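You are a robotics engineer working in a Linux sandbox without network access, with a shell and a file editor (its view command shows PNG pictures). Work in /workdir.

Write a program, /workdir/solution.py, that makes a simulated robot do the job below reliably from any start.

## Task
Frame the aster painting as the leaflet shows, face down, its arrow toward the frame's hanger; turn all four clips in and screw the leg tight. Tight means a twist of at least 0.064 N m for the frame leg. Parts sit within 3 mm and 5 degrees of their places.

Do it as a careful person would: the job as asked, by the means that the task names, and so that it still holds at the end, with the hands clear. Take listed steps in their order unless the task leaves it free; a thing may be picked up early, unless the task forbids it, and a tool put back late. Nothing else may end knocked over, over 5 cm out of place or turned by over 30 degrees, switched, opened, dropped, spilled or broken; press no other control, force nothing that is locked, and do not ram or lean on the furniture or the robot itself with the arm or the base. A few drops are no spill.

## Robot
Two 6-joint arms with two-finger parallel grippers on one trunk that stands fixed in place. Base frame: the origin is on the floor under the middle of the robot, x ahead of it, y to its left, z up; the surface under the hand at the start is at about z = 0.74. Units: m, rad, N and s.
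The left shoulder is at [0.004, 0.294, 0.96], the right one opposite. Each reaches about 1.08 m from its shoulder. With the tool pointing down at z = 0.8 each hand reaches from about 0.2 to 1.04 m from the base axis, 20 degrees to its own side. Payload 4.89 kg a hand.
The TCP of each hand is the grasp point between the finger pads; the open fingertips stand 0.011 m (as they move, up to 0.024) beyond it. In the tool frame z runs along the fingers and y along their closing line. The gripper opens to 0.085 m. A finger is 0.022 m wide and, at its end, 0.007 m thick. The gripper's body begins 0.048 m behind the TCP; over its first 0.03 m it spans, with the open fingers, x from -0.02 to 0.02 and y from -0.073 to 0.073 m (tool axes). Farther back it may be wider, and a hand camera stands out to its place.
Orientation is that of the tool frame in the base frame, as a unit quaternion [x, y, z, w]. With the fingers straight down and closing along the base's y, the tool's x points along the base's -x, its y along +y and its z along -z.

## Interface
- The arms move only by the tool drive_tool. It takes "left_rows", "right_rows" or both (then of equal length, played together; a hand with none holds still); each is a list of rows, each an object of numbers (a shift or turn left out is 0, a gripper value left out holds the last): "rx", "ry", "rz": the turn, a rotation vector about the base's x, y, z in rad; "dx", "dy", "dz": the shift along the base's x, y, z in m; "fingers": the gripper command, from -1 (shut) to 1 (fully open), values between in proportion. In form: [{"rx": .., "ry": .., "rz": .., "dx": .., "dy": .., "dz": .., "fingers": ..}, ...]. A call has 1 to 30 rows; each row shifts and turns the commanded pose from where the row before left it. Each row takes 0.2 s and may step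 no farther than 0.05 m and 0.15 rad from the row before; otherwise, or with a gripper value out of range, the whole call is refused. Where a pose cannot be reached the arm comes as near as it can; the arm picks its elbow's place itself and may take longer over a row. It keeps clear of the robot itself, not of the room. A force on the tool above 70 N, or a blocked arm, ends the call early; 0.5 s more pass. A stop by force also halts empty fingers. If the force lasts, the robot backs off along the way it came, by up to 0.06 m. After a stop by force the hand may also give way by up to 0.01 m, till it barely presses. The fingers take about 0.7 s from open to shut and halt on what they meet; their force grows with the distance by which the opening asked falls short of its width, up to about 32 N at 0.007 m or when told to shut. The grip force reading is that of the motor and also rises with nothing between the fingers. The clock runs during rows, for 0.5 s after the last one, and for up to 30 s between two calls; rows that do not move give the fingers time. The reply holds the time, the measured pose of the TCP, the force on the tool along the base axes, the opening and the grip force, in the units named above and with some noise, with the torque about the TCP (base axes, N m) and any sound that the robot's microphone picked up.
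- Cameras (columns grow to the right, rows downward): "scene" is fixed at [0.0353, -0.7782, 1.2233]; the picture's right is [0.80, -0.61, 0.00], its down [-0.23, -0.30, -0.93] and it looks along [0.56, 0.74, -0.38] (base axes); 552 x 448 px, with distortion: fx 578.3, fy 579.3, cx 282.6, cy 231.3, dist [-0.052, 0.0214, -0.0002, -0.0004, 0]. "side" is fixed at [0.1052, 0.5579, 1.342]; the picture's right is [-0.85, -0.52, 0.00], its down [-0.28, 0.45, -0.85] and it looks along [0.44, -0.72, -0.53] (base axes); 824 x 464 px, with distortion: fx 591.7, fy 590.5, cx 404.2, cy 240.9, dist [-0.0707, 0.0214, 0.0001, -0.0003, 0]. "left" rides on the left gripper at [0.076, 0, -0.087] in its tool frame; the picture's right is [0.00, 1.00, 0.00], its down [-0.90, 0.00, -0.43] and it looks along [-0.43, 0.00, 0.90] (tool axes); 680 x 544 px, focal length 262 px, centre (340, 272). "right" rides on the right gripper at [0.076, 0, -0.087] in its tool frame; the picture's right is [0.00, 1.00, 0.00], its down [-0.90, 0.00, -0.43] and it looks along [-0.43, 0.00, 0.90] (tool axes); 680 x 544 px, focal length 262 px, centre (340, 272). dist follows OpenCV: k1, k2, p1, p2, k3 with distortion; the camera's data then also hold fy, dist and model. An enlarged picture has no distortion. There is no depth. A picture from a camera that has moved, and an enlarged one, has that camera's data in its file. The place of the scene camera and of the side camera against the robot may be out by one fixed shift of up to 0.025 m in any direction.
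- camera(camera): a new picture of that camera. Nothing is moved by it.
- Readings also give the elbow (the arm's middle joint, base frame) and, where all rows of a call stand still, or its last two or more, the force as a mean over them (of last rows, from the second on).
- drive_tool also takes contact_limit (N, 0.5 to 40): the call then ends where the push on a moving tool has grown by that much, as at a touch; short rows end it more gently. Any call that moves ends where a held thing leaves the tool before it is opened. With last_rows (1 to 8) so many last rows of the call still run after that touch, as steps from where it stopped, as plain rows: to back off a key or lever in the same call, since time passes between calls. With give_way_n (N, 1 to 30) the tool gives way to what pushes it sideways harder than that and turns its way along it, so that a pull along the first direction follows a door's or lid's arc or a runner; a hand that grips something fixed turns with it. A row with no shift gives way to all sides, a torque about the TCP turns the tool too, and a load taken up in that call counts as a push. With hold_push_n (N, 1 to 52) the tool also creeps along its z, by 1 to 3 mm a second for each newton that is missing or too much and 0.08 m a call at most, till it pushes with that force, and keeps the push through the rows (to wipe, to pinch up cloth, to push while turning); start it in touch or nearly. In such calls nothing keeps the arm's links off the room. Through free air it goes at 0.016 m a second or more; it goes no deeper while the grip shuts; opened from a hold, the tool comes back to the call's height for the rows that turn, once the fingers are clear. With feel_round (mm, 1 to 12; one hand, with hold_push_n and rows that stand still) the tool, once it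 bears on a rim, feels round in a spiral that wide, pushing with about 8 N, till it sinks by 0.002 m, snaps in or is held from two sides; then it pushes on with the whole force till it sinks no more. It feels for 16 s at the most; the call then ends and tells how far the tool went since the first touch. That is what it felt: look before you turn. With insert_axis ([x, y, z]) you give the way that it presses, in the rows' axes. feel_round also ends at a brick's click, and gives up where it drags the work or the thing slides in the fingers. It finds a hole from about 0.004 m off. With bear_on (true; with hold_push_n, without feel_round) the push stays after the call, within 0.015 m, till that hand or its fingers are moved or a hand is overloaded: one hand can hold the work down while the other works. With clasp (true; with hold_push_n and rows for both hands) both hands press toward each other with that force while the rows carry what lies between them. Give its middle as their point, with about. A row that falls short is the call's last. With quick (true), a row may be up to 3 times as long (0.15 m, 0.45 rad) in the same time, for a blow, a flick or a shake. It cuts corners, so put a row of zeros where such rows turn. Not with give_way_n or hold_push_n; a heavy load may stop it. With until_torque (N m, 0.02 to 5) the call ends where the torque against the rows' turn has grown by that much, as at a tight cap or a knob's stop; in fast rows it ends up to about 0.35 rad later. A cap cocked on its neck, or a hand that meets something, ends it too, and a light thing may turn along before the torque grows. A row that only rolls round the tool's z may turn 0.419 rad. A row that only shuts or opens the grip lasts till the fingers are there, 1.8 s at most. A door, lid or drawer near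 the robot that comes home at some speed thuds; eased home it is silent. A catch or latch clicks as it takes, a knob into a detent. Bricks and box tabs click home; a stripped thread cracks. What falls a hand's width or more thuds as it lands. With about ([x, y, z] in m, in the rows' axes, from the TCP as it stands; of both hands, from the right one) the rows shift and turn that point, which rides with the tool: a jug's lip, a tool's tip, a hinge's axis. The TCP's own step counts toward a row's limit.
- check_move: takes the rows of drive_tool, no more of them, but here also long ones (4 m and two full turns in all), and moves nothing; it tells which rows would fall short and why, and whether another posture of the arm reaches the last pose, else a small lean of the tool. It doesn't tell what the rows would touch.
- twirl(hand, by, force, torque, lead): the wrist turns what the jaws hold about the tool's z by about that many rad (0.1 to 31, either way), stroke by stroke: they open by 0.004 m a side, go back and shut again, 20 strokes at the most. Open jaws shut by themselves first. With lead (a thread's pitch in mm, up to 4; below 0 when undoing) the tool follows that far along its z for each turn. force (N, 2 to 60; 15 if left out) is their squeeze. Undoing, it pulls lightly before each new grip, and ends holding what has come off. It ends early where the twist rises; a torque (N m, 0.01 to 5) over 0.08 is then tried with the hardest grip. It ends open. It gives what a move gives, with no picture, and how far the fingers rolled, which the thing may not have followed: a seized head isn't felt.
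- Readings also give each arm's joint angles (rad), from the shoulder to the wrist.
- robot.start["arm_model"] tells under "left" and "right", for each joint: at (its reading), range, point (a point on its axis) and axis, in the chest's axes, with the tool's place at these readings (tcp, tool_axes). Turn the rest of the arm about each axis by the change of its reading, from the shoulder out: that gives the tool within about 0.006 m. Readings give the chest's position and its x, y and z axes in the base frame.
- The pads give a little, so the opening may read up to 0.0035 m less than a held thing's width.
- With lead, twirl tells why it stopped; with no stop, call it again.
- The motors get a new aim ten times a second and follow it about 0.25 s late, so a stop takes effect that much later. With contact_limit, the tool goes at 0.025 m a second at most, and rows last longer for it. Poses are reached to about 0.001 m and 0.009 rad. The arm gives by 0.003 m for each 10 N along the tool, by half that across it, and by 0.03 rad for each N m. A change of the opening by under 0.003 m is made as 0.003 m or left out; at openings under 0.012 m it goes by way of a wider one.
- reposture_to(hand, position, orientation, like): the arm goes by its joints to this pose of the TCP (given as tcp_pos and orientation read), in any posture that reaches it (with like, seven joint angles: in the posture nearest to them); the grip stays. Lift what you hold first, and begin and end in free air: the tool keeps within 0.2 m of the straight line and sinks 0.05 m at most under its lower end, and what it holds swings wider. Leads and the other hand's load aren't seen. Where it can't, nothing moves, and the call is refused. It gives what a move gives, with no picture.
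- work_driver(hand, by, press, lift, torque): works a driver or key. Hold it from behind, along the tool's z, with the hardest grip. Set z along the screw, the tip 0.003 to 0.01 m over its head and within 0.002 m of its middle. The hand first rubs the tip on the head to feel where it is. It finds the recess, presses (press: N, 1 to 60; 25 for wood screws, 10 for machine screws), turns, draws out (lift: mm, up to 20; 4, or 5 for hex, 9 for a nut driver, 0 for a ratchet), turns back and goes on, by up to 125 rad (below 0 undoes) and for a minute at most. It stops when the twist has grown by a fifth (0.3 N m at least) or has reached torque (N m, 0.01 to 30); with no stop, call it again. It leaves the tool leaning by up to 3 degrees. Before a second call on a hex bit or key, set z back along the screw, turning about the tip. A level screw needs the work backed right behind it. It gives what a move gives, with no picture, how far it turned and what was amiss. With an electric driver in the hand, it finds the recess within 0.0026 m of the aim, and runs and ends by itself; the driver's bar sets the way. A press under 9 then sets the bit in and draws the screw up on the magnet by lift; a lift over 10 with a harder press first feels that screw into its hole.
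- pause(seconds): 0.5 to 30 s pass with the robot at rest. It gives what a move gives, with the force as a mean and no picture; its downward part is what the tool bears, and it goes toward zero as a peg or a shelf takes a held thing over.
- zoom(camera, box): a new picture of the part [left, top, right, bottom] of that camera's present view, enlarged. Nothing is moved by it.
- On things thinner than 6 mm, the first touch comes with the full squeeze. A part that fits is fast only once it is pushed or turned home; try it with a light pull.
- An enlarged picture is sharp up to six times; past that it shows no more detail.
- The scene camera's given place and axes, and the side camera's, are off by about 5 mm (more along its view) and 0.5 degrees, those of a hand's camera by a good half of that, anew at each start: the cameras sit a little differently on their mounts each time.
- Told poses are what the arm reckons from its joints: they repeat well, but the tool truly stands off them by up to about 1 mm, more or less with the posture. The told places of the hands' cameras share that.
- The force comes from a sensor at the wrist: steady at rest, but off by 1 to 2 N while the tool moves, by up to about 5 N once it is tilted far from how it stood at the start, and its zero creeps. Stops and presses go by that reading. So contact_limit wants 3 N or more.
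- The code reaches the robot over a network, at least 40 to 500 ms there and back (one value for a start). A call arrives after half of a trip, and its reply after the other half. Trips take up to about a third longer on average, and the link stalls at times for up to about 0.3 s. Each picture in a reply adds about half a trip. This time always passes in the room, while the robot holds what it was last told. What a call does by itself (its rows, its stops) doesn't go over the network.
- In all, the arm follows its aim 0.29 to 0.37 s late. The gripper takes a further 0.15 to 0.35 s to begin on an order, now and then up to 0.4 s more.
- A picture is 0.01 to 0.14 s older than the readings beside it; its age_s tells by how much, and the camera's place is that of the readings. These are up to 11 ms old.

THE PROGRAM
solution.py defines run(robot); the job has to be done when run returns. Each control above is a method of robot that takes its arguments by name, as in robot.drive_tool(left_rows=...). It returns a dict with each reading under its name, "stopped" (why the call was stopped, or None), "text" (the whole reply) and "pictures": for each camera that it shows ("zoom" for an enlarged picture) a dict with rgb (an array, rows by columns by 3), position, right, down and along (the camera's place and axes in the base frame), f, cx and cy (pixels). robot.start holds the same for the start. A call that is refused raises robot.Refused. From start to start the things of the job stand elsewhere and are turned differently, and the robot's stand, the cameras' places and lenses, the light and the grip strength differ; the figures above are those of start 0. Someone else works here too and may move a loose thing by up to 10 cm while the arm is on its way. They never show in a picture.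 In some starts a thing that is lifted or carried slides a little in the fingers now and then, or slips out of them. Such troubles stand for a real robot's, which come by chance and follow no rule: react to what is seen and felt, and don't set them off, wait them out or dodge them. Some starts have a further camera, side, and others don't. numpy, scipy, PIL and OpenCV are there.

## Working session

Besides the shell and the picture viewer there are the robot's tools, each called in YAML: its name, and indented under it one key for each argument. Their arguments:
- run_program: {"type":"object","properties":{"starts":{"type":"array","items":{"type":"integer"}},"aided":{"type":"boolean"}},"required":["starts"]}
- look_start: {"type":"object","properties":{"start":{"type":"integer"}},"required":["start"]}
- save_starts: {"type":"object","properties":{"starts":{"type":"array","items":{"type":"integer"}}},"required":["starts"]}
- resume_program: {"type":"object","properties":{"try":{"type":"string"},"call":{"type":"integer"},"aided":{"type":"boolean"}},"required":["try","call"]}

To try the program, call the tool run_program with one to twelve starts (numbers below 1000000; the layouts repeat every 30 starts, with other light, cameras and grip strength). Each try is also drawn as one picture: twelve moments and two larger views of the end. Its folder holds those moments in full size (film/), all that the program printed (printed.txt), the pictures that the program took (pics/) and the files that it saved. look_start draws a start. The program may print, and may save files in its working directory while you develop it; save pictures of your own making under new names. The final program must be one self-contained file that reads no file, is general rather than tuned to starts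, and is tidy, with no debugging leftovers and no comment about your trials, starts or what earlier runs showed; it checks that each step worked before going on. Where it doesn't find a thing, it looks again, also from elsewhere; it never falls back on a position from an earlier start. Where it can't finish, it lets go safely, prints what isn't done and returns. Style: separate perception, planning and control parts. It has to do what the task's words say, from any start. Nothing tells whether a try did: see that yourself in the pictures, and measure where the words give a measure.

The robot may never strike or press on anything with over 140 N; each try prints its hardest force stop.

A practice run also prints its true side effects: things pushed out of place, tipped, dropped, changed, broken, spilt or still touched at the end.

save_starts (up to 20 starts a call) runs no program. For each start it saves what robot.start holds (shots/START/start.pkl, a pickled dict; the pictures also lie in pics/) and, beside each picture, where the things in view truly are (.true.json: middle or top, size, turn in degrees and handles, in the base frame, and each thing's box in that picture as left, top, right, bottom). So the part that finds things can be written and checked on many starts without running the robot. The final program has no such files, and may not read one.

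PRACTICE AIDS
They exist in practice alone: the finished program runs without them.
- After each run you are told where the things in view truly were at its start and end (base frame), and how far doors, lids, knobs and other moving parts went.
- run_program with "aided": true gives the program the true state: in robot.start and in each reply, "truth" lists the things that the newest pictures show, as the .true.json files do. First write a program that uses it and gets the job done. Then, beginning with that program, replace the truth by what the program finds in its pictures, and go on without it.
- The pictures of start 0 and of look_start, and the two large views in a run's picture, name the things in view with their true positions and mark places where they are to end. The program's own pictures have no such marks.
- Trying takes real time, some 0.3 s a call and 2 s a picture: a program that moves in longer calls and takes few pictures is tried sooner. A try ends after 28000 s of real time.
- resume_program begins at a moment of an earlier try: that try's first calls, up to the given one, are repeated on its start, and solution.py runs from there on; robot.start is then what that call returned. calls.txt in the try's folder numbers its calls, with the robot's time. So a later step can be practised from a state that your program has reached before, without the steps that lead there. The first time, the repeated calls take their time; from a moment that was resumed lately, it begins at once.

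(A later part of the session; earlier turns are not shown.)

run_program:
  starts: [301,302,303,304,305,306,307,308,309,310,311,312]

```text
start 301: the program ran to its end; ended at 635 s after 250 calls; force stops 0; side effects: none; picture: runs/026_start301/film.png
truly, at the start (base frame, m): acrylic pane middle [0.345, -0.275, 0.799], turned -90.0 degrees; window mount middle [0.48, 0.205, 0.799], turned -90.0 degrees; aster painting middle [0.48, -0.275, 0.799], turned -90.0 degrees; frame backboard middle [0.341, 0.205, 0.799], turned -90.0 degrees; frame leg middle [0.31, -0.105, 0.788], turned -90.0 degrees; picture frame leaflet middle [0.709, 0.033, 0.873], turned -90.0 degrees; left turn clip middle [0.452, 0.048, 0.767], turned to 0.0 degrees (shut 0.0, open 90.0); far turn clip middle [0.508, -0.003, 0.767], turned to 0.0 degrees (shut 0.0, open 90.0); picture frame middle [0.45, -0.035, 0.757], turned -90.0 degrees; picture frame drawing board middle [0.42, -0.035, 0.75], turned -90.0 degrees; right turn clip middle [0.448, -0.118, 0.767], turned to 0.0 degrees (shut 0.0, open 90.0); near turn clip middle [0.392, -0.083, 0.767], turned to 0.0 degrees (shut 0.0, open 90.0)
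truly, at the end (base frame, m): acrylic pane middle [0.452, -0.033, 0.755], turned -90.0 degrees; window mount middle [0.451, -0.033, 0.757], turned -90.0 degrees; aster painting middle [0.452, -0.032, 0.759], turned -90.0 degrees; frame backboard middle [0.452, -0.033, 0.764], turned -90.0 degrees; frame leg middle [0.478, -0.033, 0.797], turned -90.0 degrees; left turn clip middle [0.444, 0.04, 0.767], turned to 90.6 degrees (shut 0.0, open 90.0); right turn clip middle [0.46, -0.105, 0.767], turned to 89.9 degrees (shut 0.0, open 90.0); far turn clip middle [0.499, 0.009, 0.767], turned to 89.8 degrees (shut 0.0, open 90.0); near turn clip middle [0.404, -0.071, 0.767], turned to 90.0 degrees (shut 0.0, open 90.0)
truly, parts that move: left turn clip turns from 0 (shut) to 90 (open) degrees: 0 at the start, 0 to 90.6 on the way, 90.6 at the end; far turn clip turns from 0 (shut) to 90 (open) degrees: 0 at the start, 0 to 89.8 on the way, 89.8 at the end; right turn clip turns from 0 (shut) to 90 (open) degrees: 0 at the start, 0 to 89.9 on the way, 89.9 at the end; near turn clip turns from 0 (shut) to 90 (open) degrees: 0 at the start, 0 to 90 on the way, 90 at the end
The leg has taken a twist of 0.12 N m.
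The painting is framed, the clips are turned in and the leg is tight.

start 302: the program ran to its end; ended at 680 s after 252 calls; force stops 0; side effects: none; picture: runs/026_start302/film.png
truly, at the start (base frame, m): acrylic pane middle [0.295, -0.225, 0.799], turned -90.0 degrees; window mount middle [0.43, 0.255, 0.799], turned -90.0 degrees; aster painting middle [0.43, -0.225, 0.799], turned -90.0 degrees; frame backboard middle [0.291, 0.255, 0.799], turned -90.0 degrees; frame leg middle [0.26, -0.055, 0.788], turned -90.0 degrees; picture frame leaflet middle [0.663, 0.143, 0.873], turned -94.0 degrees; left turn clip middle [0.402, 0.098, 0.767], turned to 0.0 degrees (shut 0.0, open 90.0); far turn clip middle [0.458, 0.047, 0.767], turned to 0.0 degrees (shut 0.0, open 90.0); picture frame middle [0.4, 0.015, 0.757], turned -90.0 degrees; picture frame drawing board middle [0.37, 0.015, 0.75], turned -90.0 degrees; right turn clip middle [0.398, -0.068, 0.767], turned to 0.0 degrees (shut 0.0, open 90.0); near turn clip middle [0.342, -0.033, 0.767], turned to 0.0 degrees (shut 0.0, open 90.0)
truly, at the end (base frame, m): window mount middle [0.402, 0.011, 0.757], turned -91.0 degrees; frame backboard middle [0.401, 0.011, 0.764], turned -91.0 degrees; frame leg middle [0.427, 0.011, 0.797], turned -91.0 degrees; left turn clip middle [0.394, 0.084, 0.767], turned to 89.6 degrees (shut 0.0, open 90.0); right turn clip middle [0.409, -0.061, 0.767], turned to 90.4 degrees (shut 0.0, open 90.0); near turn clip middle [0.354, -0.027, 0.767], turned to 89.9 degrees (shut 0.0, open 90.0); picture frame leaflet middle [0.663, 0.143, 0.873], turned -94.0 degrees; far turn clip middle [0.449, 0.053, 0.767], turned to 89.9 degrees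 (shut 0.0, open 90.0)
truly, parts that move: left turn clip turns from 0 (shut) to 90 (open) degrees: 0 at the start, 0 to 89.7 on the way, 89.6 at the end; far turn clip turns from 0 (shut) to 90 (open) degrees: 0 at the start, 0 to 90 on the way, 89.9 at the end; right turn clip turns from 0 (shut) to 90 (open) degrees: 0 at the start, 0 to 90.4 on the way, 90.4 at the end; near turn clip turns from 0 (shut) to 90 (open) degrees: 0 at the start, 0 to 90 on the way, 89.9 at the end
The leg has taken a twist of 0.12 N m.
The painting is framed, the clips are turned in and the leg is tight.

start 303: the program ran to its end; ended at 641 s after 251 calls; force stops 0; side effects: none; picture: runs/026_start303/film.png
truly, at the start (base frame, m): acrylic pane middle [0.295, -0.225, 0.799], turned -90.0 degrees; window mount middle [0.43, 0.255, 0.799], turned -90.0 degrees; aster painting middle [0.43, -0.225, 0.799], turned -90.0 degrees; frame backboard middle [0.291, 0.255, 0.799], turned -90.0 degrees; frame leg middle [0.26, -0.055, 0.788], turned -90.0 degrees; picture frame leaflet middle [0.657, 0.018, 0.873], turned -87.0 degrees; far turn clip middle [0.458, 0.047, 0.767], turned to 0.0 degrees (shut 0.0, open 90.0); left turn clip middle [0.402, 0.098, 0.767], turned to 0.0 degrees (shut 0.0, open 90.0); right turn clip middle [0.398, -0.068, 0.767], turned to 0.0 degrees (shut 0.0, open 90.0); picture frame middle [0.4, 0.015, 0.757], turned -90.0 degrees; near turn clip middle [0.342, -0.033, 0.767], turned to 0.0 degrees (shut 0.0, open 90.0); picture frame drawing board middle [0.37, 0.015, 0.75], turned -90.0 degrees; light switch rocker middle [0.986, 0.35, 1.143], turned to 7.0 degrees (shut -7.0, open 7.0)
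truly, at the end (base frame, m): acrylic pane middle [0.401, 0.012, 0.755], turned -90.0 degrees; window mount middle [0.4, 0.011, 0.757], turned -90.0 degrees; aster painting middle [0.4, 0.01, 0.759], turned -90.0 degrees; frame backboard middle [0.4, 0.011, 0.764], turned -91.0 degrees; frame leg middle [0.426, 0.01, 0.797], turned -91.0 degrees; right turn clip middle [0.408, -0.061, 0.767], turned to 89.8 degrees (shut 0.0, open 90.0); left turn clip middle [0.392, 0.084, 0.767], turned to 90.1 degrees (shut 0.0, open 90.0); near turn clip middle [0.352, -0.027, 0.767], turned to 90.0 degrees (shut 0.0, open 90.0); far turn clip middle [0.448, 0.053, 0.767], turned to 90.2 degrees (shut 0.0, open 90.0)
truly, parts that move: far turn clip turns from 0 (shut) to 90 (open) degrees: 0 at the start, 0 to 90.2 on the way, 90.2 at the end; left turn clip turns from 0 (shut) to 90 (open) degrees: 0 at the start, 0 to 90.1 on the way, 90.1 at the end; right turn clip turns from 0 (shut) to 90 (open) degrees: 0 at the start, 0 to 89.8 on the way, 89.8 at the end; near turn clip turns from 0 (shut) to 90 (open) degrees: 0 at the start, 0 to 90 on the way, 90 at the end; light switch rocker turns from -7 (shut) to 7 (open) degrees: 7 at the start, 7 to 7 on the way, 7 at the end
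The leg has taken a twist of 0.12 N m.
The painting is framed, the clips are turned in and the leg is tight.

start 304: the program ran to its end; ended at 681 s after 252 calls; force stops 0; side effects: none; picture: runs/026_start304/film.png
truly, at the start (base frame, m): acrylic pane middle [0.295, -0.225, 0.799], turned -90.0 degrees; window mount middle [0.43, 0.255, 0.799], turned -90.0 degrees; aster painting middle [0.43, -0.225, 0.799], turned -90.0 degrees; frame backboard middle [0.291, 0.255, 0.799], turned -90.0 degrees; frame leg middle [0.26, -0.055, 0.788], turned -90.0 degrees; picture frame leaflet middle [0.676, -0.047, 0.873], turned -95.0 degrees; light switch rocker middle [0.986, 0.35, 1.143], turned to 7.0 degrees (shut -7.0, open 7.0); right turn clip middle [0.398, -0.068, 0.767], turned to 0.0 degrees (shut 0.0, open 90.0); far turn clip middle [0.458, 0.047, 0.767], turned to 0.0 degrees (shut 0.0, open 90.0); left turn clip middle [0.402, 0.098, 0.767], turned to 0.0 degrees (shut 0.0, open 90.0); picture frame middle [0.4, 0.015, 0.757], turned -90.0 degrees; near turn clip middle [0.342, -0.033, 0.767], turned to 0.0 degrees (shut 0.0, open 90.0); picture frame drawing board middle [0.37, 0.015, 0.75], turned -90.0 degrees
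truly, at the end (base frame, m): acrylic pane middle [0.4, 0.017, 0.755], turned -89.0 degrees; window mount middle [0.4, 0.015, 0.757], turned -89.0 degrees; aster painting middle [0.4, 0.017, 0.759], turned -89.0 degrees; frame backboard middle [0.401, 0.016, 0.764], turned -90.0 degrees; frame leg middle [0.427, 0.016, 0.797], turned -91.0 degrees; left turn clip middle [0.392, 0.088, 0.767], turned to 90.2 degrees (shut 0.0, open 90.0); right turn clip middle [0.41, -0.056, 0.767], turned to 90.2 degrees (shut 0.0, open 90.0); near turn clip middle [0.354, -0.023, 0.767], turned to 90.1 degrees (shut 0.0, open 90.0); far turn clip middle [0.448, 0.059, 0.767], turned to 89.4 degrees (shut 0.0, open 90.0)
truly, parts that move: light switch rocker turns from -7 (shut) to 7 (open) degrees: 7 at the start, 7 to 7 on the way, 7 at the end; right turn clip turns from 0 (shut) to 90 (open) degrees: 0 at the start, 0 to 90.2 on the way, 90.2 at the end; far turn clip turns from 0 (shut) to 90 (open) degrees: 0 at the start, 0 to 89.4 on the way, 89.4 at the end; left turn clip turns from 0 (shut) to 90 (open) degrees: 0 at the start, 0 to 90.2 on the way, 90.2 at the end; near turn clip turns from 0 (shut) to 90 (open) degrees: 0 at the start, 0 to 90.1 on the way, 90.1 at the end
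The leg has taken a twist of 0.12 N m.
The painting is framed, the clips are turned in and the leg is tight.

start 305: the program ran to its end; ended at 655 s after 254 calls; force stops 0; side effects: none; picture: runs/026_start305/film.png
truly, at the start (base frame, m): acrylic pane middle [0.295, -0.225, 0.799], turned -90.0 degrees; window mount middle [0.43, 0.255, 0.799], turned -90.0 degrees; aster painting middle [0.43, -0.225, 0.799], turned -90.0 degrees; frame backboard middle [0.291, 0.255, 0.799], turned -90.0 degrees; frame leg middle [0.26, -0.055, 0.788], turned -90.0 degrees; picture frame leaflet middle [0.642, 0.012, 0.873], turned -90.0 degrees; far turn clip middle [0.458, 0.047, 0.767], turned to 0.0 degrees (shut 0.0, open 90.0); left turn clip middle [0.402, 0.098, 0.767], turned to 0.0 degrees (shut 0.0, open 90.0)
truly, at the end (base frame, m): acrylic pane middle [0.4, 0.019, 0.755], turned -90.0 degrees; window mount middle [0.399, 0.019, 0.757], turned -90.0 degrees; aster painting middle [0.399, 0.019, 0.759], turned -90.0 degrees; frame backboard middle [0.4, 0.019, 0.764], turned -91.0 degrees; frame leg middle [0.426, 0.019, 0.797], turned -91.0 degrees; left turn clip middle [0.392, 0.091, 0.767], turned to 90.3 degrees (shut 0.0, open 90.0); right turn clip middle [0.408, -0.054, 0.767], turned to 90.5 degrees (shut 0.0, open 90.0); near turn clip middle [0.352, -0.019, 0.767], turned to 89.8 degrees (shut 0.0, open 90.0); far turn clip middle [0.447, 0.061, 0.767], turned to 89.8 degrees (shut 0.0, open 90.0)
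truly, parts that move: far turn clip turns from 0 (shut) to 90 (open) degrees: 0 at the start, 0 to 89.8 on the way, 89.8 at the end; left turn clip turns from 0 (shut) to 90 (open) degrees: 0 at the start, 0 to 90.3 on the way, 90.3 at the end; near turn clip turns from 0 (shut) to 90 (open) degrees: 0 at the start, 0 to 89.8 on the way, 89.8 at the end; right turn clip turns from 0 (shut) to 90 (open) degrees: 0 at the start, 0 to 90.5 on the way, 90.5 at the end
The leg has taken a twist of 0.12 N m.
The painting is framed, the clips are turned in and the leg is tight.

start 306: the program ran to its end; ended at 637 s after 251 calls; force stops 0; side effects: none; picture: runs/026_start306/film.png
truly, at the start (base frame, m): acrylic pane middle [0.295, -0.225, 0.799], turned -90.0 degrees; window mount middle [0.43, 0.255, 0.799], turned -90.0 degrees; aster painting middle [0.43, -0.225, 0.799], turned -90.0 degrees; frame backboard middle [0.291, 0.255, 0.799], turned -90.0 degrees; frame leg middle [0.26, -0.055, 0.788], turned -90.0 degrees; light switch rocker middle [0.986, 0.35, 1.143], turned to 7.0 degrees (shut -7.0, open 7.0); picture frame leaflet middle [0.669, 0.026, 0.873], turned -84.0 degrees; right turn clip middle [0.398, -0.068, 0.767], turned to 0.0 degrees (shut 0.0, open 90.0); near turn clip middle [0.342, -0.033, 0.767], turned to 0.0 degrees (shut 0.0, open 90.0); far turn clip middle [0.458, 0.047, 0.767], turned to 0.0 degrees (shut 0.0, open 90.0); left turn clip middle [0.402, 0.098, 0.767], turned to 0.0 degrees (shut 0.0, open 90.0); picture frame middle [0.4, 0.015, 0.757], turned -90.0 degrees
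truly, at the end (base frame, m): acrylic pane middle [0.396, 0.017, 0.755], turned -90.0 degrees; window mount middle [0.396, 0.016, 0.757], turned -90.0 degrees; aster painting middle [0.396, 0.017, 0.759], turned -90.0 degrees; frame backboard middle [0.396, 0.017, 0.764], turned -90.0 degrees; frame leg middle [0.422, 0.017, 0.797], turned -93.0 degrees; left turn clip middle [0.387, 0.089, 0.767], turned to 89.7 degrees (shut 0.0, open 90.0); right turn clip middle [0.404, -0.056, 0.767], turned to 91.3 degrees (shut 0.0, open 90.0); near turn clip middle [0.348, -0.022, 0.767], turned to 90.1 degrees (shut 0.0, open 90.0); far turn clip middle [0.443, 0.059, 0.767], turned to 90.2 degrees (shut 0.0, open 90.0)
truly, parts that move: light switch rocker turns from -7 (shut) to 7 (open) degrees: 7 at the start, 7 to 7 on the way, 7 at the end; right turn clip turns from 0 (shut) to 90 (open) degrees: 0 at the start, 0 to 91.3 on the way, 91.3 at the end; near turn clip turns from 0 (shut) to 90 (open) degrees: 0 at the start, 0 to 90.2 on the way, 90.1 at the end; far turn clip turns from 0 (shut) to 90 (open) degrees: 0 at the start, 0 to 90.2 on the way, 90.2 at the end; left turn clip turns from 0 (shut) to 90 (open) degrees: 0 at the start, 0 to 89.7 on the way, 89.7 at the end
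The leg has taken a twist of 0.12 N m.
The painting is framed, the clips are turned in and the leg is tight.

start 307: the program ran to its end; ended at 674 s after 254 calls; force stops 0; side effects: none; picture: runs/026_start307/film.png
truly, at the start (base frame, m): acrylic pane middle [0.395, -0.225, 0.799], turned -90.0 degrees; window mount middle [0.53, 0.255, 0.799], turned -90.0 degrees; aster painting middle [0.53, -0.225, 0.799], turned -90.0 degrees; frame backboard middle [0.391, 0.255, 0.799], turned -90.0 degrees; frame leg middle [0.36, -0.055, 0.788], turned -90.0 degrees; picture frame leaflet middle [0.784, -0.068, 0.873], turned -78.0 degrees; left turn clip middle [0.502, 0.098, 0.767], turned to 0.0 degrees (shut 0.0, open 90.0); far turn clip middle [0.558, 0.047, 0.767], turned to 0.0 degrees (shut 0.0, open 90.0); right turn clip middle [0.498, -0.068, 0.767], turned to 0.0 degrees (shut 0.0, open 90.0); picture frame middle [0.5, 0.015, 0.757], turned -90.0 degrees; picture frame drawing board middle [0.47, 0.015, 0.75], turned -90.0 degrees
truly, at the end (base frame, m): acrylic pane middle [0.498, 0.012, 0.755], turned -88.0 degrees; window mount middle [0.497, 0.011, 0.757], turned -88.0 degrees; aster painting middle [0.497, 0.012, 0.759], turned -88.0 degrees; frame backboard middle [0.497, 0.012, 0.764], turned -88.0 degrees; frame leg middle [0.523, 0.013, 0.797], turned -91.0 degrees; left turn clip middle [0.486, 0.084, 0.767], turned to 89.9 degrees (shut 0.0, open 90.0); right turn clip middle [0.509, -0.06, 0.767], turned to 92.9 degrees (shut 0.0, open 90.0); near turn clip middle [0.452, -0.028, 0.767], turned to 90.3 degrees (shut 0.0, open 90.0); far turn clip middle [0.543, 0.056, 0.767], turned to 89.2 degrees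 (shut 0.0, open 90.0)
truly, parts that move: left turn clip turns from 0 (shut) to 90 (open) degrees: 0 at the start, 0 to 89.9 on the way, 89.9 at the end; far turn clip turns from 0 (shut) to 90 (open) degrees: 0 at the start, 0 to 89.3 on the way, 89.2 at the end; right turn clip turns from 0 (shut) to 90 (open) degrees: 0 at the start, 0 to 92.9 on the way, 92.9 at the end; near turn clip turns from 0 (shut) to 90 (open) degrees: 0 at the start, 0 to 90.3 on the way, 90.3 at the end
The leg has taken a twist of 0.12 N m.
The painting is framed, the clips are turned in and the leg is tight.

start 308: the program ran to its end; ended at 691 s after 253 calls; force stops 0; side effects: none; picture: runs/026_start308/film.png
truly, at the start (base frame, m): acrylic pane middle [0.395, -0.225, 0.799], turned -90.0 degrees; window mount middle [0.53, 0.255, 0.799], turned -90.0 degrees; aster painting middle [0.53, -0.225, 0.799], turned -90.0 degrees; frame backboard middle [0.391, 0.255, 0.799], turned -90.0 degrees; frame leg middle [0.36, -0.055, 0.788], turned -90.0 degrees; picture frame leaflet middle [0.79, 0.076, 0.873], turned -76.0 degrees; right turn clip middle [0.498, -0.068, 0.767], turned to 0.0 degrees (shut 0.0, open 90.0); near turn clip middle [0.442, -0.033, 0.767], turned to 0.0 degrees (shut 0.0, open 90.0); left turn clip middle [0.502, 0.098, 0.767], turned to 0.0 degrees (shut 0.0, open 90.0); far turn clip middle [0.558, 0.047, 0.767], turned to 0.0 degrees (shut 0.0, open 90.0); picture frame middle [0.5, 0.015, 0.757], turned -90.0 degrees; picture frame drawing board middle [0.47, 0.015, 0.75], turned -90.0 degrees; light switch rocker middle [1.086, 0.35, 1.143], turned to 7.0 degrees (shut -7.0, open 7.0)
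truly, at the end (base frame, m): acrylic pane middle [0.498, 0.019, 0.755], turned -91.0 degrees; window mount middle [0.498, 0.018, 0.757], turned -91.0 degrees; aster painting middle [0.498, 0.02, 0.759], turned -91.0 degrees; frame backboard middle [0.498, 0.019, 0.764], turned -91.0 degrees; frame leg middle [0.524, 0.019, 0.797], turned -91.0 degrees; left turn clip middle [0.491, 0.092, 0.767], turned to 90.1 degrees (shut 0.0, open 90.0); right turn clip middle [0.505, -0.054, 0.767], turned to 89.9 degrees (shut 0.0, open 90.0); far turn clip middle [0.546, 0.061, 0.767], turned to 89.9 degrees (shut 0.0, open 90.0); near turn clip middle [0.45, -0.018, 0.767], turned to 90.0 degrees (shut 0.0, open 90.0)
truly, parts that move: right turn clip turns from 0 (shut) to 90 (open) degrees: 0 at the start, 0 to 89.9 on the way, 89.9 at the end; near turn clip turns from 0 (shut) to 90 (open) degrees: 0 at the start, 0 to 90 on the way, 90 at the end; left turn clip turns from 0 (shut) to 90 (open) degrees: 0 at the start, 0 to 90.2 on the way, 90.1 at the end; far turn clip turns from 0 (shut) to 90 (open) degrees: 0 at the start, 0 to 89.9 on the way, 89.9 at the end; light switch rocker turns from -7 (shut) to 7 (open) degrees: 7 at the start, 7 to 7 on the way, 7 at the end
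The leg has taken a twist of 0.12 N m.
The painting is framed, the clips are turned in and the leg is tight.

start 309: the program ran to its end; ended at 630 s after 253 calls; force stops 0; side effects: none; picture: runs/026_start309/film.png
truly, at the start (base frame, m): acrylic pane middle [0.295, -0.225, 0.799], turned -90.0 degrees; window mount middle [0.43, 0.255, 0.799], turned -90.0 degrees; aster painting middle [0.43, -0.225, 0.799], turned -90.0 degrees; frame backboard middle [0.291, 0.255, 0.799], turned -90.0 degrees; frame leg middle [0.26, -0.055, 0.788], turned -90.0 degrees; right turn clip middle [0.398, -0.068, 0.767], turned to 0.0 degrees (shut 0.0, open 90.0); picture frame leaflet middle [0.681, 0.052, 0.873], turned -85.0 degrees; near turn clip middle [0.342, -0.033, 0.767], turned to 0.0 degrees (shut 0.0, open 90.0); far turn clip middle [0.458, 0.047, 0.767], turned to 0.0 degrees (shut 0.0, open 90.0); picture frame middle [0.4, 0.015, 0.757], turned -90.0 degrees; picture frame drawing board middle [0.37, 0.015, 0.75], turned -90.0 degrees; left turn clip middle [0.402, 0.098, 0.767], turned to 0.0 degrees (shut 0.0, open 90.0)
truly, at the end (base frame, m): acrylic pane middle [0.4, 0.018, 0.755], turned -92.0 degrees; window mount middle [0.4, 0.018, 0.757], turned -92.0 degrees; aster painting middle [0.4, 0.018, 0.759], turned -92.0 degrees; frame backboard middle [0.4, 0.018, 0.764], turned -92.0 degrees; frame leg middle [0.426, 0.017, 0.797], turned -94.0 degrees; left turn clip middle [0.394, 0.09, 0.767], turned to 90.2 degrees (shut 0.0, open 90.0); right turn clip middle [0.406, -0.055, 0.767], turned to 91.8 degrees (shut 0.0, open 90.0); near turn clip middle [0.351, -0.019, 0.767], turned to 89.6 degrees (shut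 0.0, open 90.0); far turn clip middle [0.449, 0.058, 0.767], turned to 89.4 degrees (shut 0.0, open 90.0)
truly, parts that move: right turn clip turns from 0 (shut) to 90 (open) degrees: 0 at the start, 0 to 91.8 on the way, 91.8 at the end; near turn clip turns from 0 (shut) to 90 (open) degrees: 0 at the start, 0 to 89.6 on the way, 89.6 at the end; far turn clip turns from 0 (shut) to 90 (open) degrees: 0 at the start, 0 to 89.5 on the way, 89.4 at the end; left turn clip turns from 0 (shut) to 90 (open) degrees: 0 at the start, 0 to 90.2 on the way, 90.2 at the end
The leg has taken a twist of 0.12 N m.
The painting is framed, the clips are turned in and the leg is tight.

start 310: the program ran to its end; ended at 650 s after 254 calls; force stops 0; side effects: none; picture: runs/026_start310/film.png
truly, at the start (base frame, m): acrylic pane middle [0.345, -0.325, 0.799], turned -90.0 degrees; window mount middle [0.48, 0.155, 0.799], turned -90.0 degrees; aster painting middle [0.48, -0.325, 0.799], turned -90.0 degrees; frame backboard middle [0.341, 0.155, 0.799], turned -90.0 degrees; frame leg middle [0.31, -0.155, 0.788], turned -90.0 degrees; left turn clip middle [0.452, -0.002, 0.767], turned to 0.0 degrees (shut 0.0, open 90.0); far turn clip middle [0.508, -0.053, 0.767], turned to 0.0 degrees (shut 0.0, open 90.0); picture frame leaflet middle [0.731, -0.086, 0.873], turned -90.0 degrees; picture frame middle [0.45, -0.085, 0.757], turned -90.0 degrees; picture frame drawing board middle [0.42, -0.085, 0.75], turned -90.0 degrees; right turn clip middle [0.448, -0.168, 0.767], turned to 0.0 degrees (shut 0.0, open 90.0); near turn clip middle [0.392, -0.133, 0.767], turned to 0.0 degrees (shut 0.0, open 90.0)
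truly, at the end (base frame, m): acrylic pane middle [0.448, -0.079, 0.755], turned -89.0 degrees; window mount middle [0.447, -0.079, 0.757], turned -90.0 degrees; aster painting middle [0.447, -0.08, 0.759], turned -90.0 degrees; frame backboard middle [0.447, -0.079, 0.764], turned -90.0 degrees; frame leg middle [0.473, -0.079, 0.797], turned -92.0 degrees; left turn clip middle [0.438, -0.007, 0.767], turned to 89.9 degrees (shut 0.0, open 90.0); right turn clip middle [0.456, -0.152, 0.767], turned to 91.9 degrees (shut 0.0, open 90.0); far turn clip middle [0.494, -0.037, 0.767], turned to 89.9 degrees (shut 0.0, open 90.0); near turn clip middle [0.4, -0.118, 0.767], turned to 90.0 degrees (shut 0.0, open 90.0)
truly, parts that move: left turn clip turns from 0 (shut) to 90 (open) degrees: 0 at the start, 0 to 90 on the way, 89.9 at the end; far turn clip turns from 0 (shut) to 90 (open) degrees: 0 at the start, 0 to 89.9 on the way, 89.9 at the end; right turn clip turns from 0 (shut) to 90 (open) degrees: 0 at the start, 0 to 91.9 on the way, 91.9 at the end; near turn clip turns from 0 (shut) to 90 (open) degrees: 0 at the start, 0 to 90 on the way, 90 at the end
The leg has taken a twist of 0.12 N m.
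The painting is framed, the clips are turned in and the leg is tight.

start 311: the program ran to its end; ended at 680 s after 250 calls; force stops 0; side effects: none; picture: runs/026_start311/film.png
truly, at the start (base frame, m): acrylic pane middle [0.395, -0.125, 0.799], turned -90.0 degrees; window mount middle [0.53, 0.355, 0.799], turned -90.0 degrees; aster painting middle [0.53, -0.125, 0.799], turned -90.0 degrees; frame backboard middle [0.391, 0.355, 0.799], turned -90.0 degrees; frame leg middle [0.36, 0.045, 0.788], turned -90.0 degrees; right turn clip middle [0.498, 0.032, 0.767], turned to 0.0 degrees (shut 0.0, open 90.0); near turn clip middle [0.442, 0.067, 0.767], turned to 0.0 degrees (shut 0.0, open 90.0); picture frame middle [0.5, 0.115, 0.757], turned -90.0 degrees; far turn clip middle [0.558, 0.147, 0.767], turned to 0.0 degrees (shut 0.0, open 90.0); picture frame drawing board middle [0.47, 0.115, 0.75], turned -90.0 degrees; picture frame leaflet middle [0.78, 0.174, 0.873], turned -83.0 degrees; left turn clip middle [0.502, 0.198, 0.767], turned to 0.0 degrees (shut 0.0, open 90.0)
truly, at the end (base frame, m): acrylic pane middle [0.501, 0.114, 0.755], turned -90.0 degrees; window mount middle [0.5, 0.114, 0.757], turned -90.0 degrees; aster painting middle [0.5, 0.115, 0.759], turned -90.0 degrees; frame backboard middle [0.501, 0.114, 0.764], turned -91.0 degrees; frame leg middle [0.527, 0.114, 0.797], turned -91.0 degrees; left turn clip middle [0.493, 0.187, 0.767], turned to 90.0 degrees (shut 0.0, open 90.0); right turn clip middle [0.509, 0.042, 0.767], turned to 89.6 degrees (shut 0.0, open 90.0); near turn clip middle [0.453, 0.076, 0.767], turned to 89.8 degrees (shut 0.0, open 90.0); far turn clip middle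 [0.548, 0.156, 0.767], turned to 90.1 degrees (shut 0.0, open 90.0)
truly, parts that move: right turn clip turns from 0 (shut) to 90 (open) degrees: 0 at the start, 0 to 89.7 on the way, 89.6 at the end; near turn clip turns from 0 (shut) to 90 (open) degrees: 0 at the start, 0 to 89.8 on the way, 89.8 at the end; far turn clip turns from 0 (shut) to 90 (open) degrees: 0 at the start, 0 to 90.2 on the way, 90.1 at the end; left turn clip turns from 0 (shut) to 90 (open) degrees: 0 at the start, 0 to 90 on the way, 90 at the end
The leg has taken a twist of 0.12 N m.
The painting is framed, the clips are turned in and the leg is tight.

start 312: the program ran to its end; ended at 653 s after 253 calls; force stops 0; side effects: none; picture: runs/026_start312/film.png
truly, at the start (base frame, m): acrylic pane middle [0.295, -0.175, 0.799], turned -90.0 degrees; window mount middle [0.43, 0.305, 0.799], turned -90.0 degrees; aster painting middle [0.43, -0.175, 0.799], turned -90.0 degrees; frame backboard middle [0.291, 0.305, 0.799], turned -90.0 degrees; frame leg middle [0.26, -0.005, 0.788], turned -90.0 degrees; picture frame leaflet middle [0.68, 0.116, 0.873], turned -101.0 degrees; right turn clip middle [0.398, -0.018, 0.767], turned to 0.0 degrees (shut 0.0, open 90.0); far turn clip middle [0.458, 0.097, 0.767], turned to 0.0 degrees (shut 0.0, open 90.0); picture frame middle [0.4, 0.065, 0.757], turned -90.0 degrees; near turn clip middle [0.342, 0.017, 0.767], turned to 0.0 degrees (shut 0.0, open 90.0); light switch rocker middle [0.986, 0.4, 1.143], turned to 7.0 degrees (shut -7.0, open 7.0); picture frame drawing board middle [0.37, 0.065, 0.75], turned -90.0 degrees; left turn clip middle [0.402, 0.148, 0.767], turned to 0.0 degrees (shut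 0.0, open 90.0)
truly, at the end (base frame, m): acrylic pane middle [0.397, 0.061, 0.755], turned -88.0 degrees; window mount middle [0.396, 0.061, 0.757], turned -88.0 degrees; aster painting middle [0.396, 0.061, 0.759], turned -88.0 degrees; frame backboard middle [0.396, 0.061, 0.764], turned -88.0 degrees; frame leg middle [0.422, 0.062, 0.797], turned -92.0 degrees; right turn clip middle [0.408, -0.011, 0.767], turned to 93.3 degrees (shut 0.0, open 90.0); left turn clip middle [0.386, 0.133, 0.767], turned to 89.8 degrees (shut 0.0, open 90.0); near turn clip middle [0.35, 0.021, 0.767], turned to 90.2 degrees (shut 0.0, open 90.0); far turn clip middle [0.442, 0.105, 0.767], turned to 90.5 degrees (shut 0.0, open 90.0)
truly, parts that move: right turn clip turns from 0 (shut) to 90 (open) degrees: 0 at the start, 0 to 93.4 on the way, 93.3 at the end; far turn clip turns from 0 (shut) to 90 (open) degrees: 0 at the start, 0 to 90.5 on the way, 90.5 at the end; near turn clip turns from 0 (shut) to 90 (open) degrees: 0 at the start, 0 to 90.2 on the way, 90.2 at the end; light switch rocker turns from -7 (shut) to 7 (open) degrees: 7 at the start, 7 to 7 on the way, 7 at the end; left turn clip turns from 0 (shut) to 90 (open) degrees: 0 at the start, 0 to 89.8 on the way, 89.8 at the end
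The leg has taken a twist of 0.12 N m.
The painting is framed, the clips are turned in and the leg is tight.
```

View /workdir/runs/026_start302/film.png

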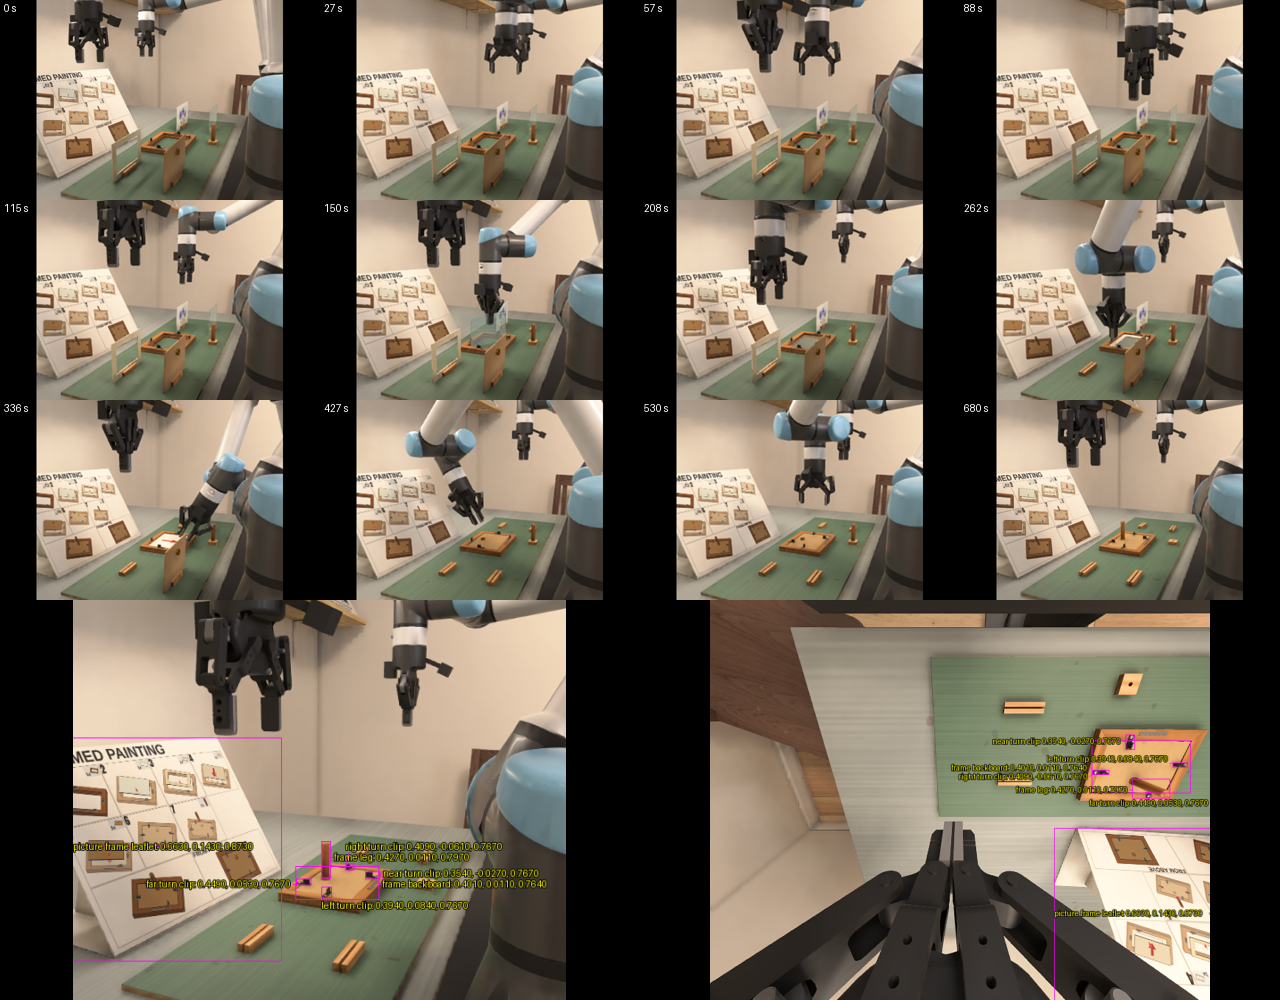

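```bash
cd /workdir; ls runs/026_start302 runs/026_start302/pics | head -80; cat dev/t15.py; cat dev/slips.py; tail -5 runs/026_start302/calls.txt
```

```text
runs/026_start302:
calls.txt
film
film.png
pics
printed.txt
solution.py

runs/026_start302/pics:
000_left.json
000_left.png
000_right.json
000_right.png
000_scene.json
000_scene.png
000_side.json
000_side.png
002_left.json
002_left.png
005_right.json
005_right.png
010_left.json
010_left.png
013_left.json
013_left.png
015_left.json
015_left.png
018_left.json
018_left.png
020_left.json
020_left.png
028_right.json
028_right.png
031_right.json
031_right.png
033_right.json
033_right.png
036_right.json
036_right.png
038_right.json
038_right.png
045_right.json
045_right.png
047_right.json
047_right.png
050_right.json
050_right.png
054_left.json
054_left.png
056_left.json
056_left.png
059_left.json
059_left.png
062_left.json
062_left.png
064_left.json
064_left.png
068_right.json
068_right.png
070_right.json
070_right.png
073_right.json
073_right.png
076_right.json
076_right.png
085_right.json
085_right.png
092_right.json
092_right.png
096_right.json
096_right.png
103_right.json
103_right.png
114_left.json
114_left.png
117_left.json
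117_left.png
125_left.json
125_left.png
131_left.json
from lib import *
import sys
def pics(run):
    out=[]
    for f in sorted(glob.glob(f'/workdir/runs/{run}/pics/*.png')):
        if os.path.basename(f).startswith('000'): continue
        j=json.load(open(f[:-4]+'.json')); j['rgb']=cv2.imread(f)[:,:,::-1]; j['file']=f; out.append(j)
    return out
if __name__=='__main__':
    P=pics('023_start205')
    ims=[cv2.resize(p['rgb'],None,fx=0.5,fy=0.5,interpolation=cv2.INTER_AREA) for p in P[:9]]
    cv2.imwrite('/workdir/tmp/a.png',np.vstack([np.hstack(ims[i:i+3]) for i in (0,3,6)])[:,:,::-1])
import re,sys,glob
for f in sum((sorted(glob.glob(f'/workdir/runs/{a}*/log.txt')) for a in sys.argv[1:]),[]):
    L=open(f).read().split('\n'); held=False; out=[]
    for i,l in enumerate(L):
        m=re.match(r'(\d+) (\S+) (\w+) (\w) t(\d+) p\[(.*?)\].*gap ([\d.]+)/',l)
        if not m: continue
        gap=float(m[7]); p=[float(x) for x in m[6].split()]
        if held and gap<0.9: out.append(f'  SLIP {m[1]} {m[2][-40:]} z {p[2]-z0:.0f} dxy {p[0]-p0[0]:.0f},{p[1]-p0[1]:.0f} t+{int(m[5])-t0} {"stop" if "held thing" in l else ""}')
        h=1<gap<3.5 or (13<gap<15.5 and 'leg' in m[2])
        if h and not held: z0=p[2];p0=p;t0=int(m[5])
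        held=h and 'clip' not in m[2]
    print(f.split('/')[-2],*out)
248 671.0 s drive_tool
249 672.5 s drive_tool
250 673.9 s drive_tool
251 675.8 s drive_tool
252 679.5 s drive_tool
```

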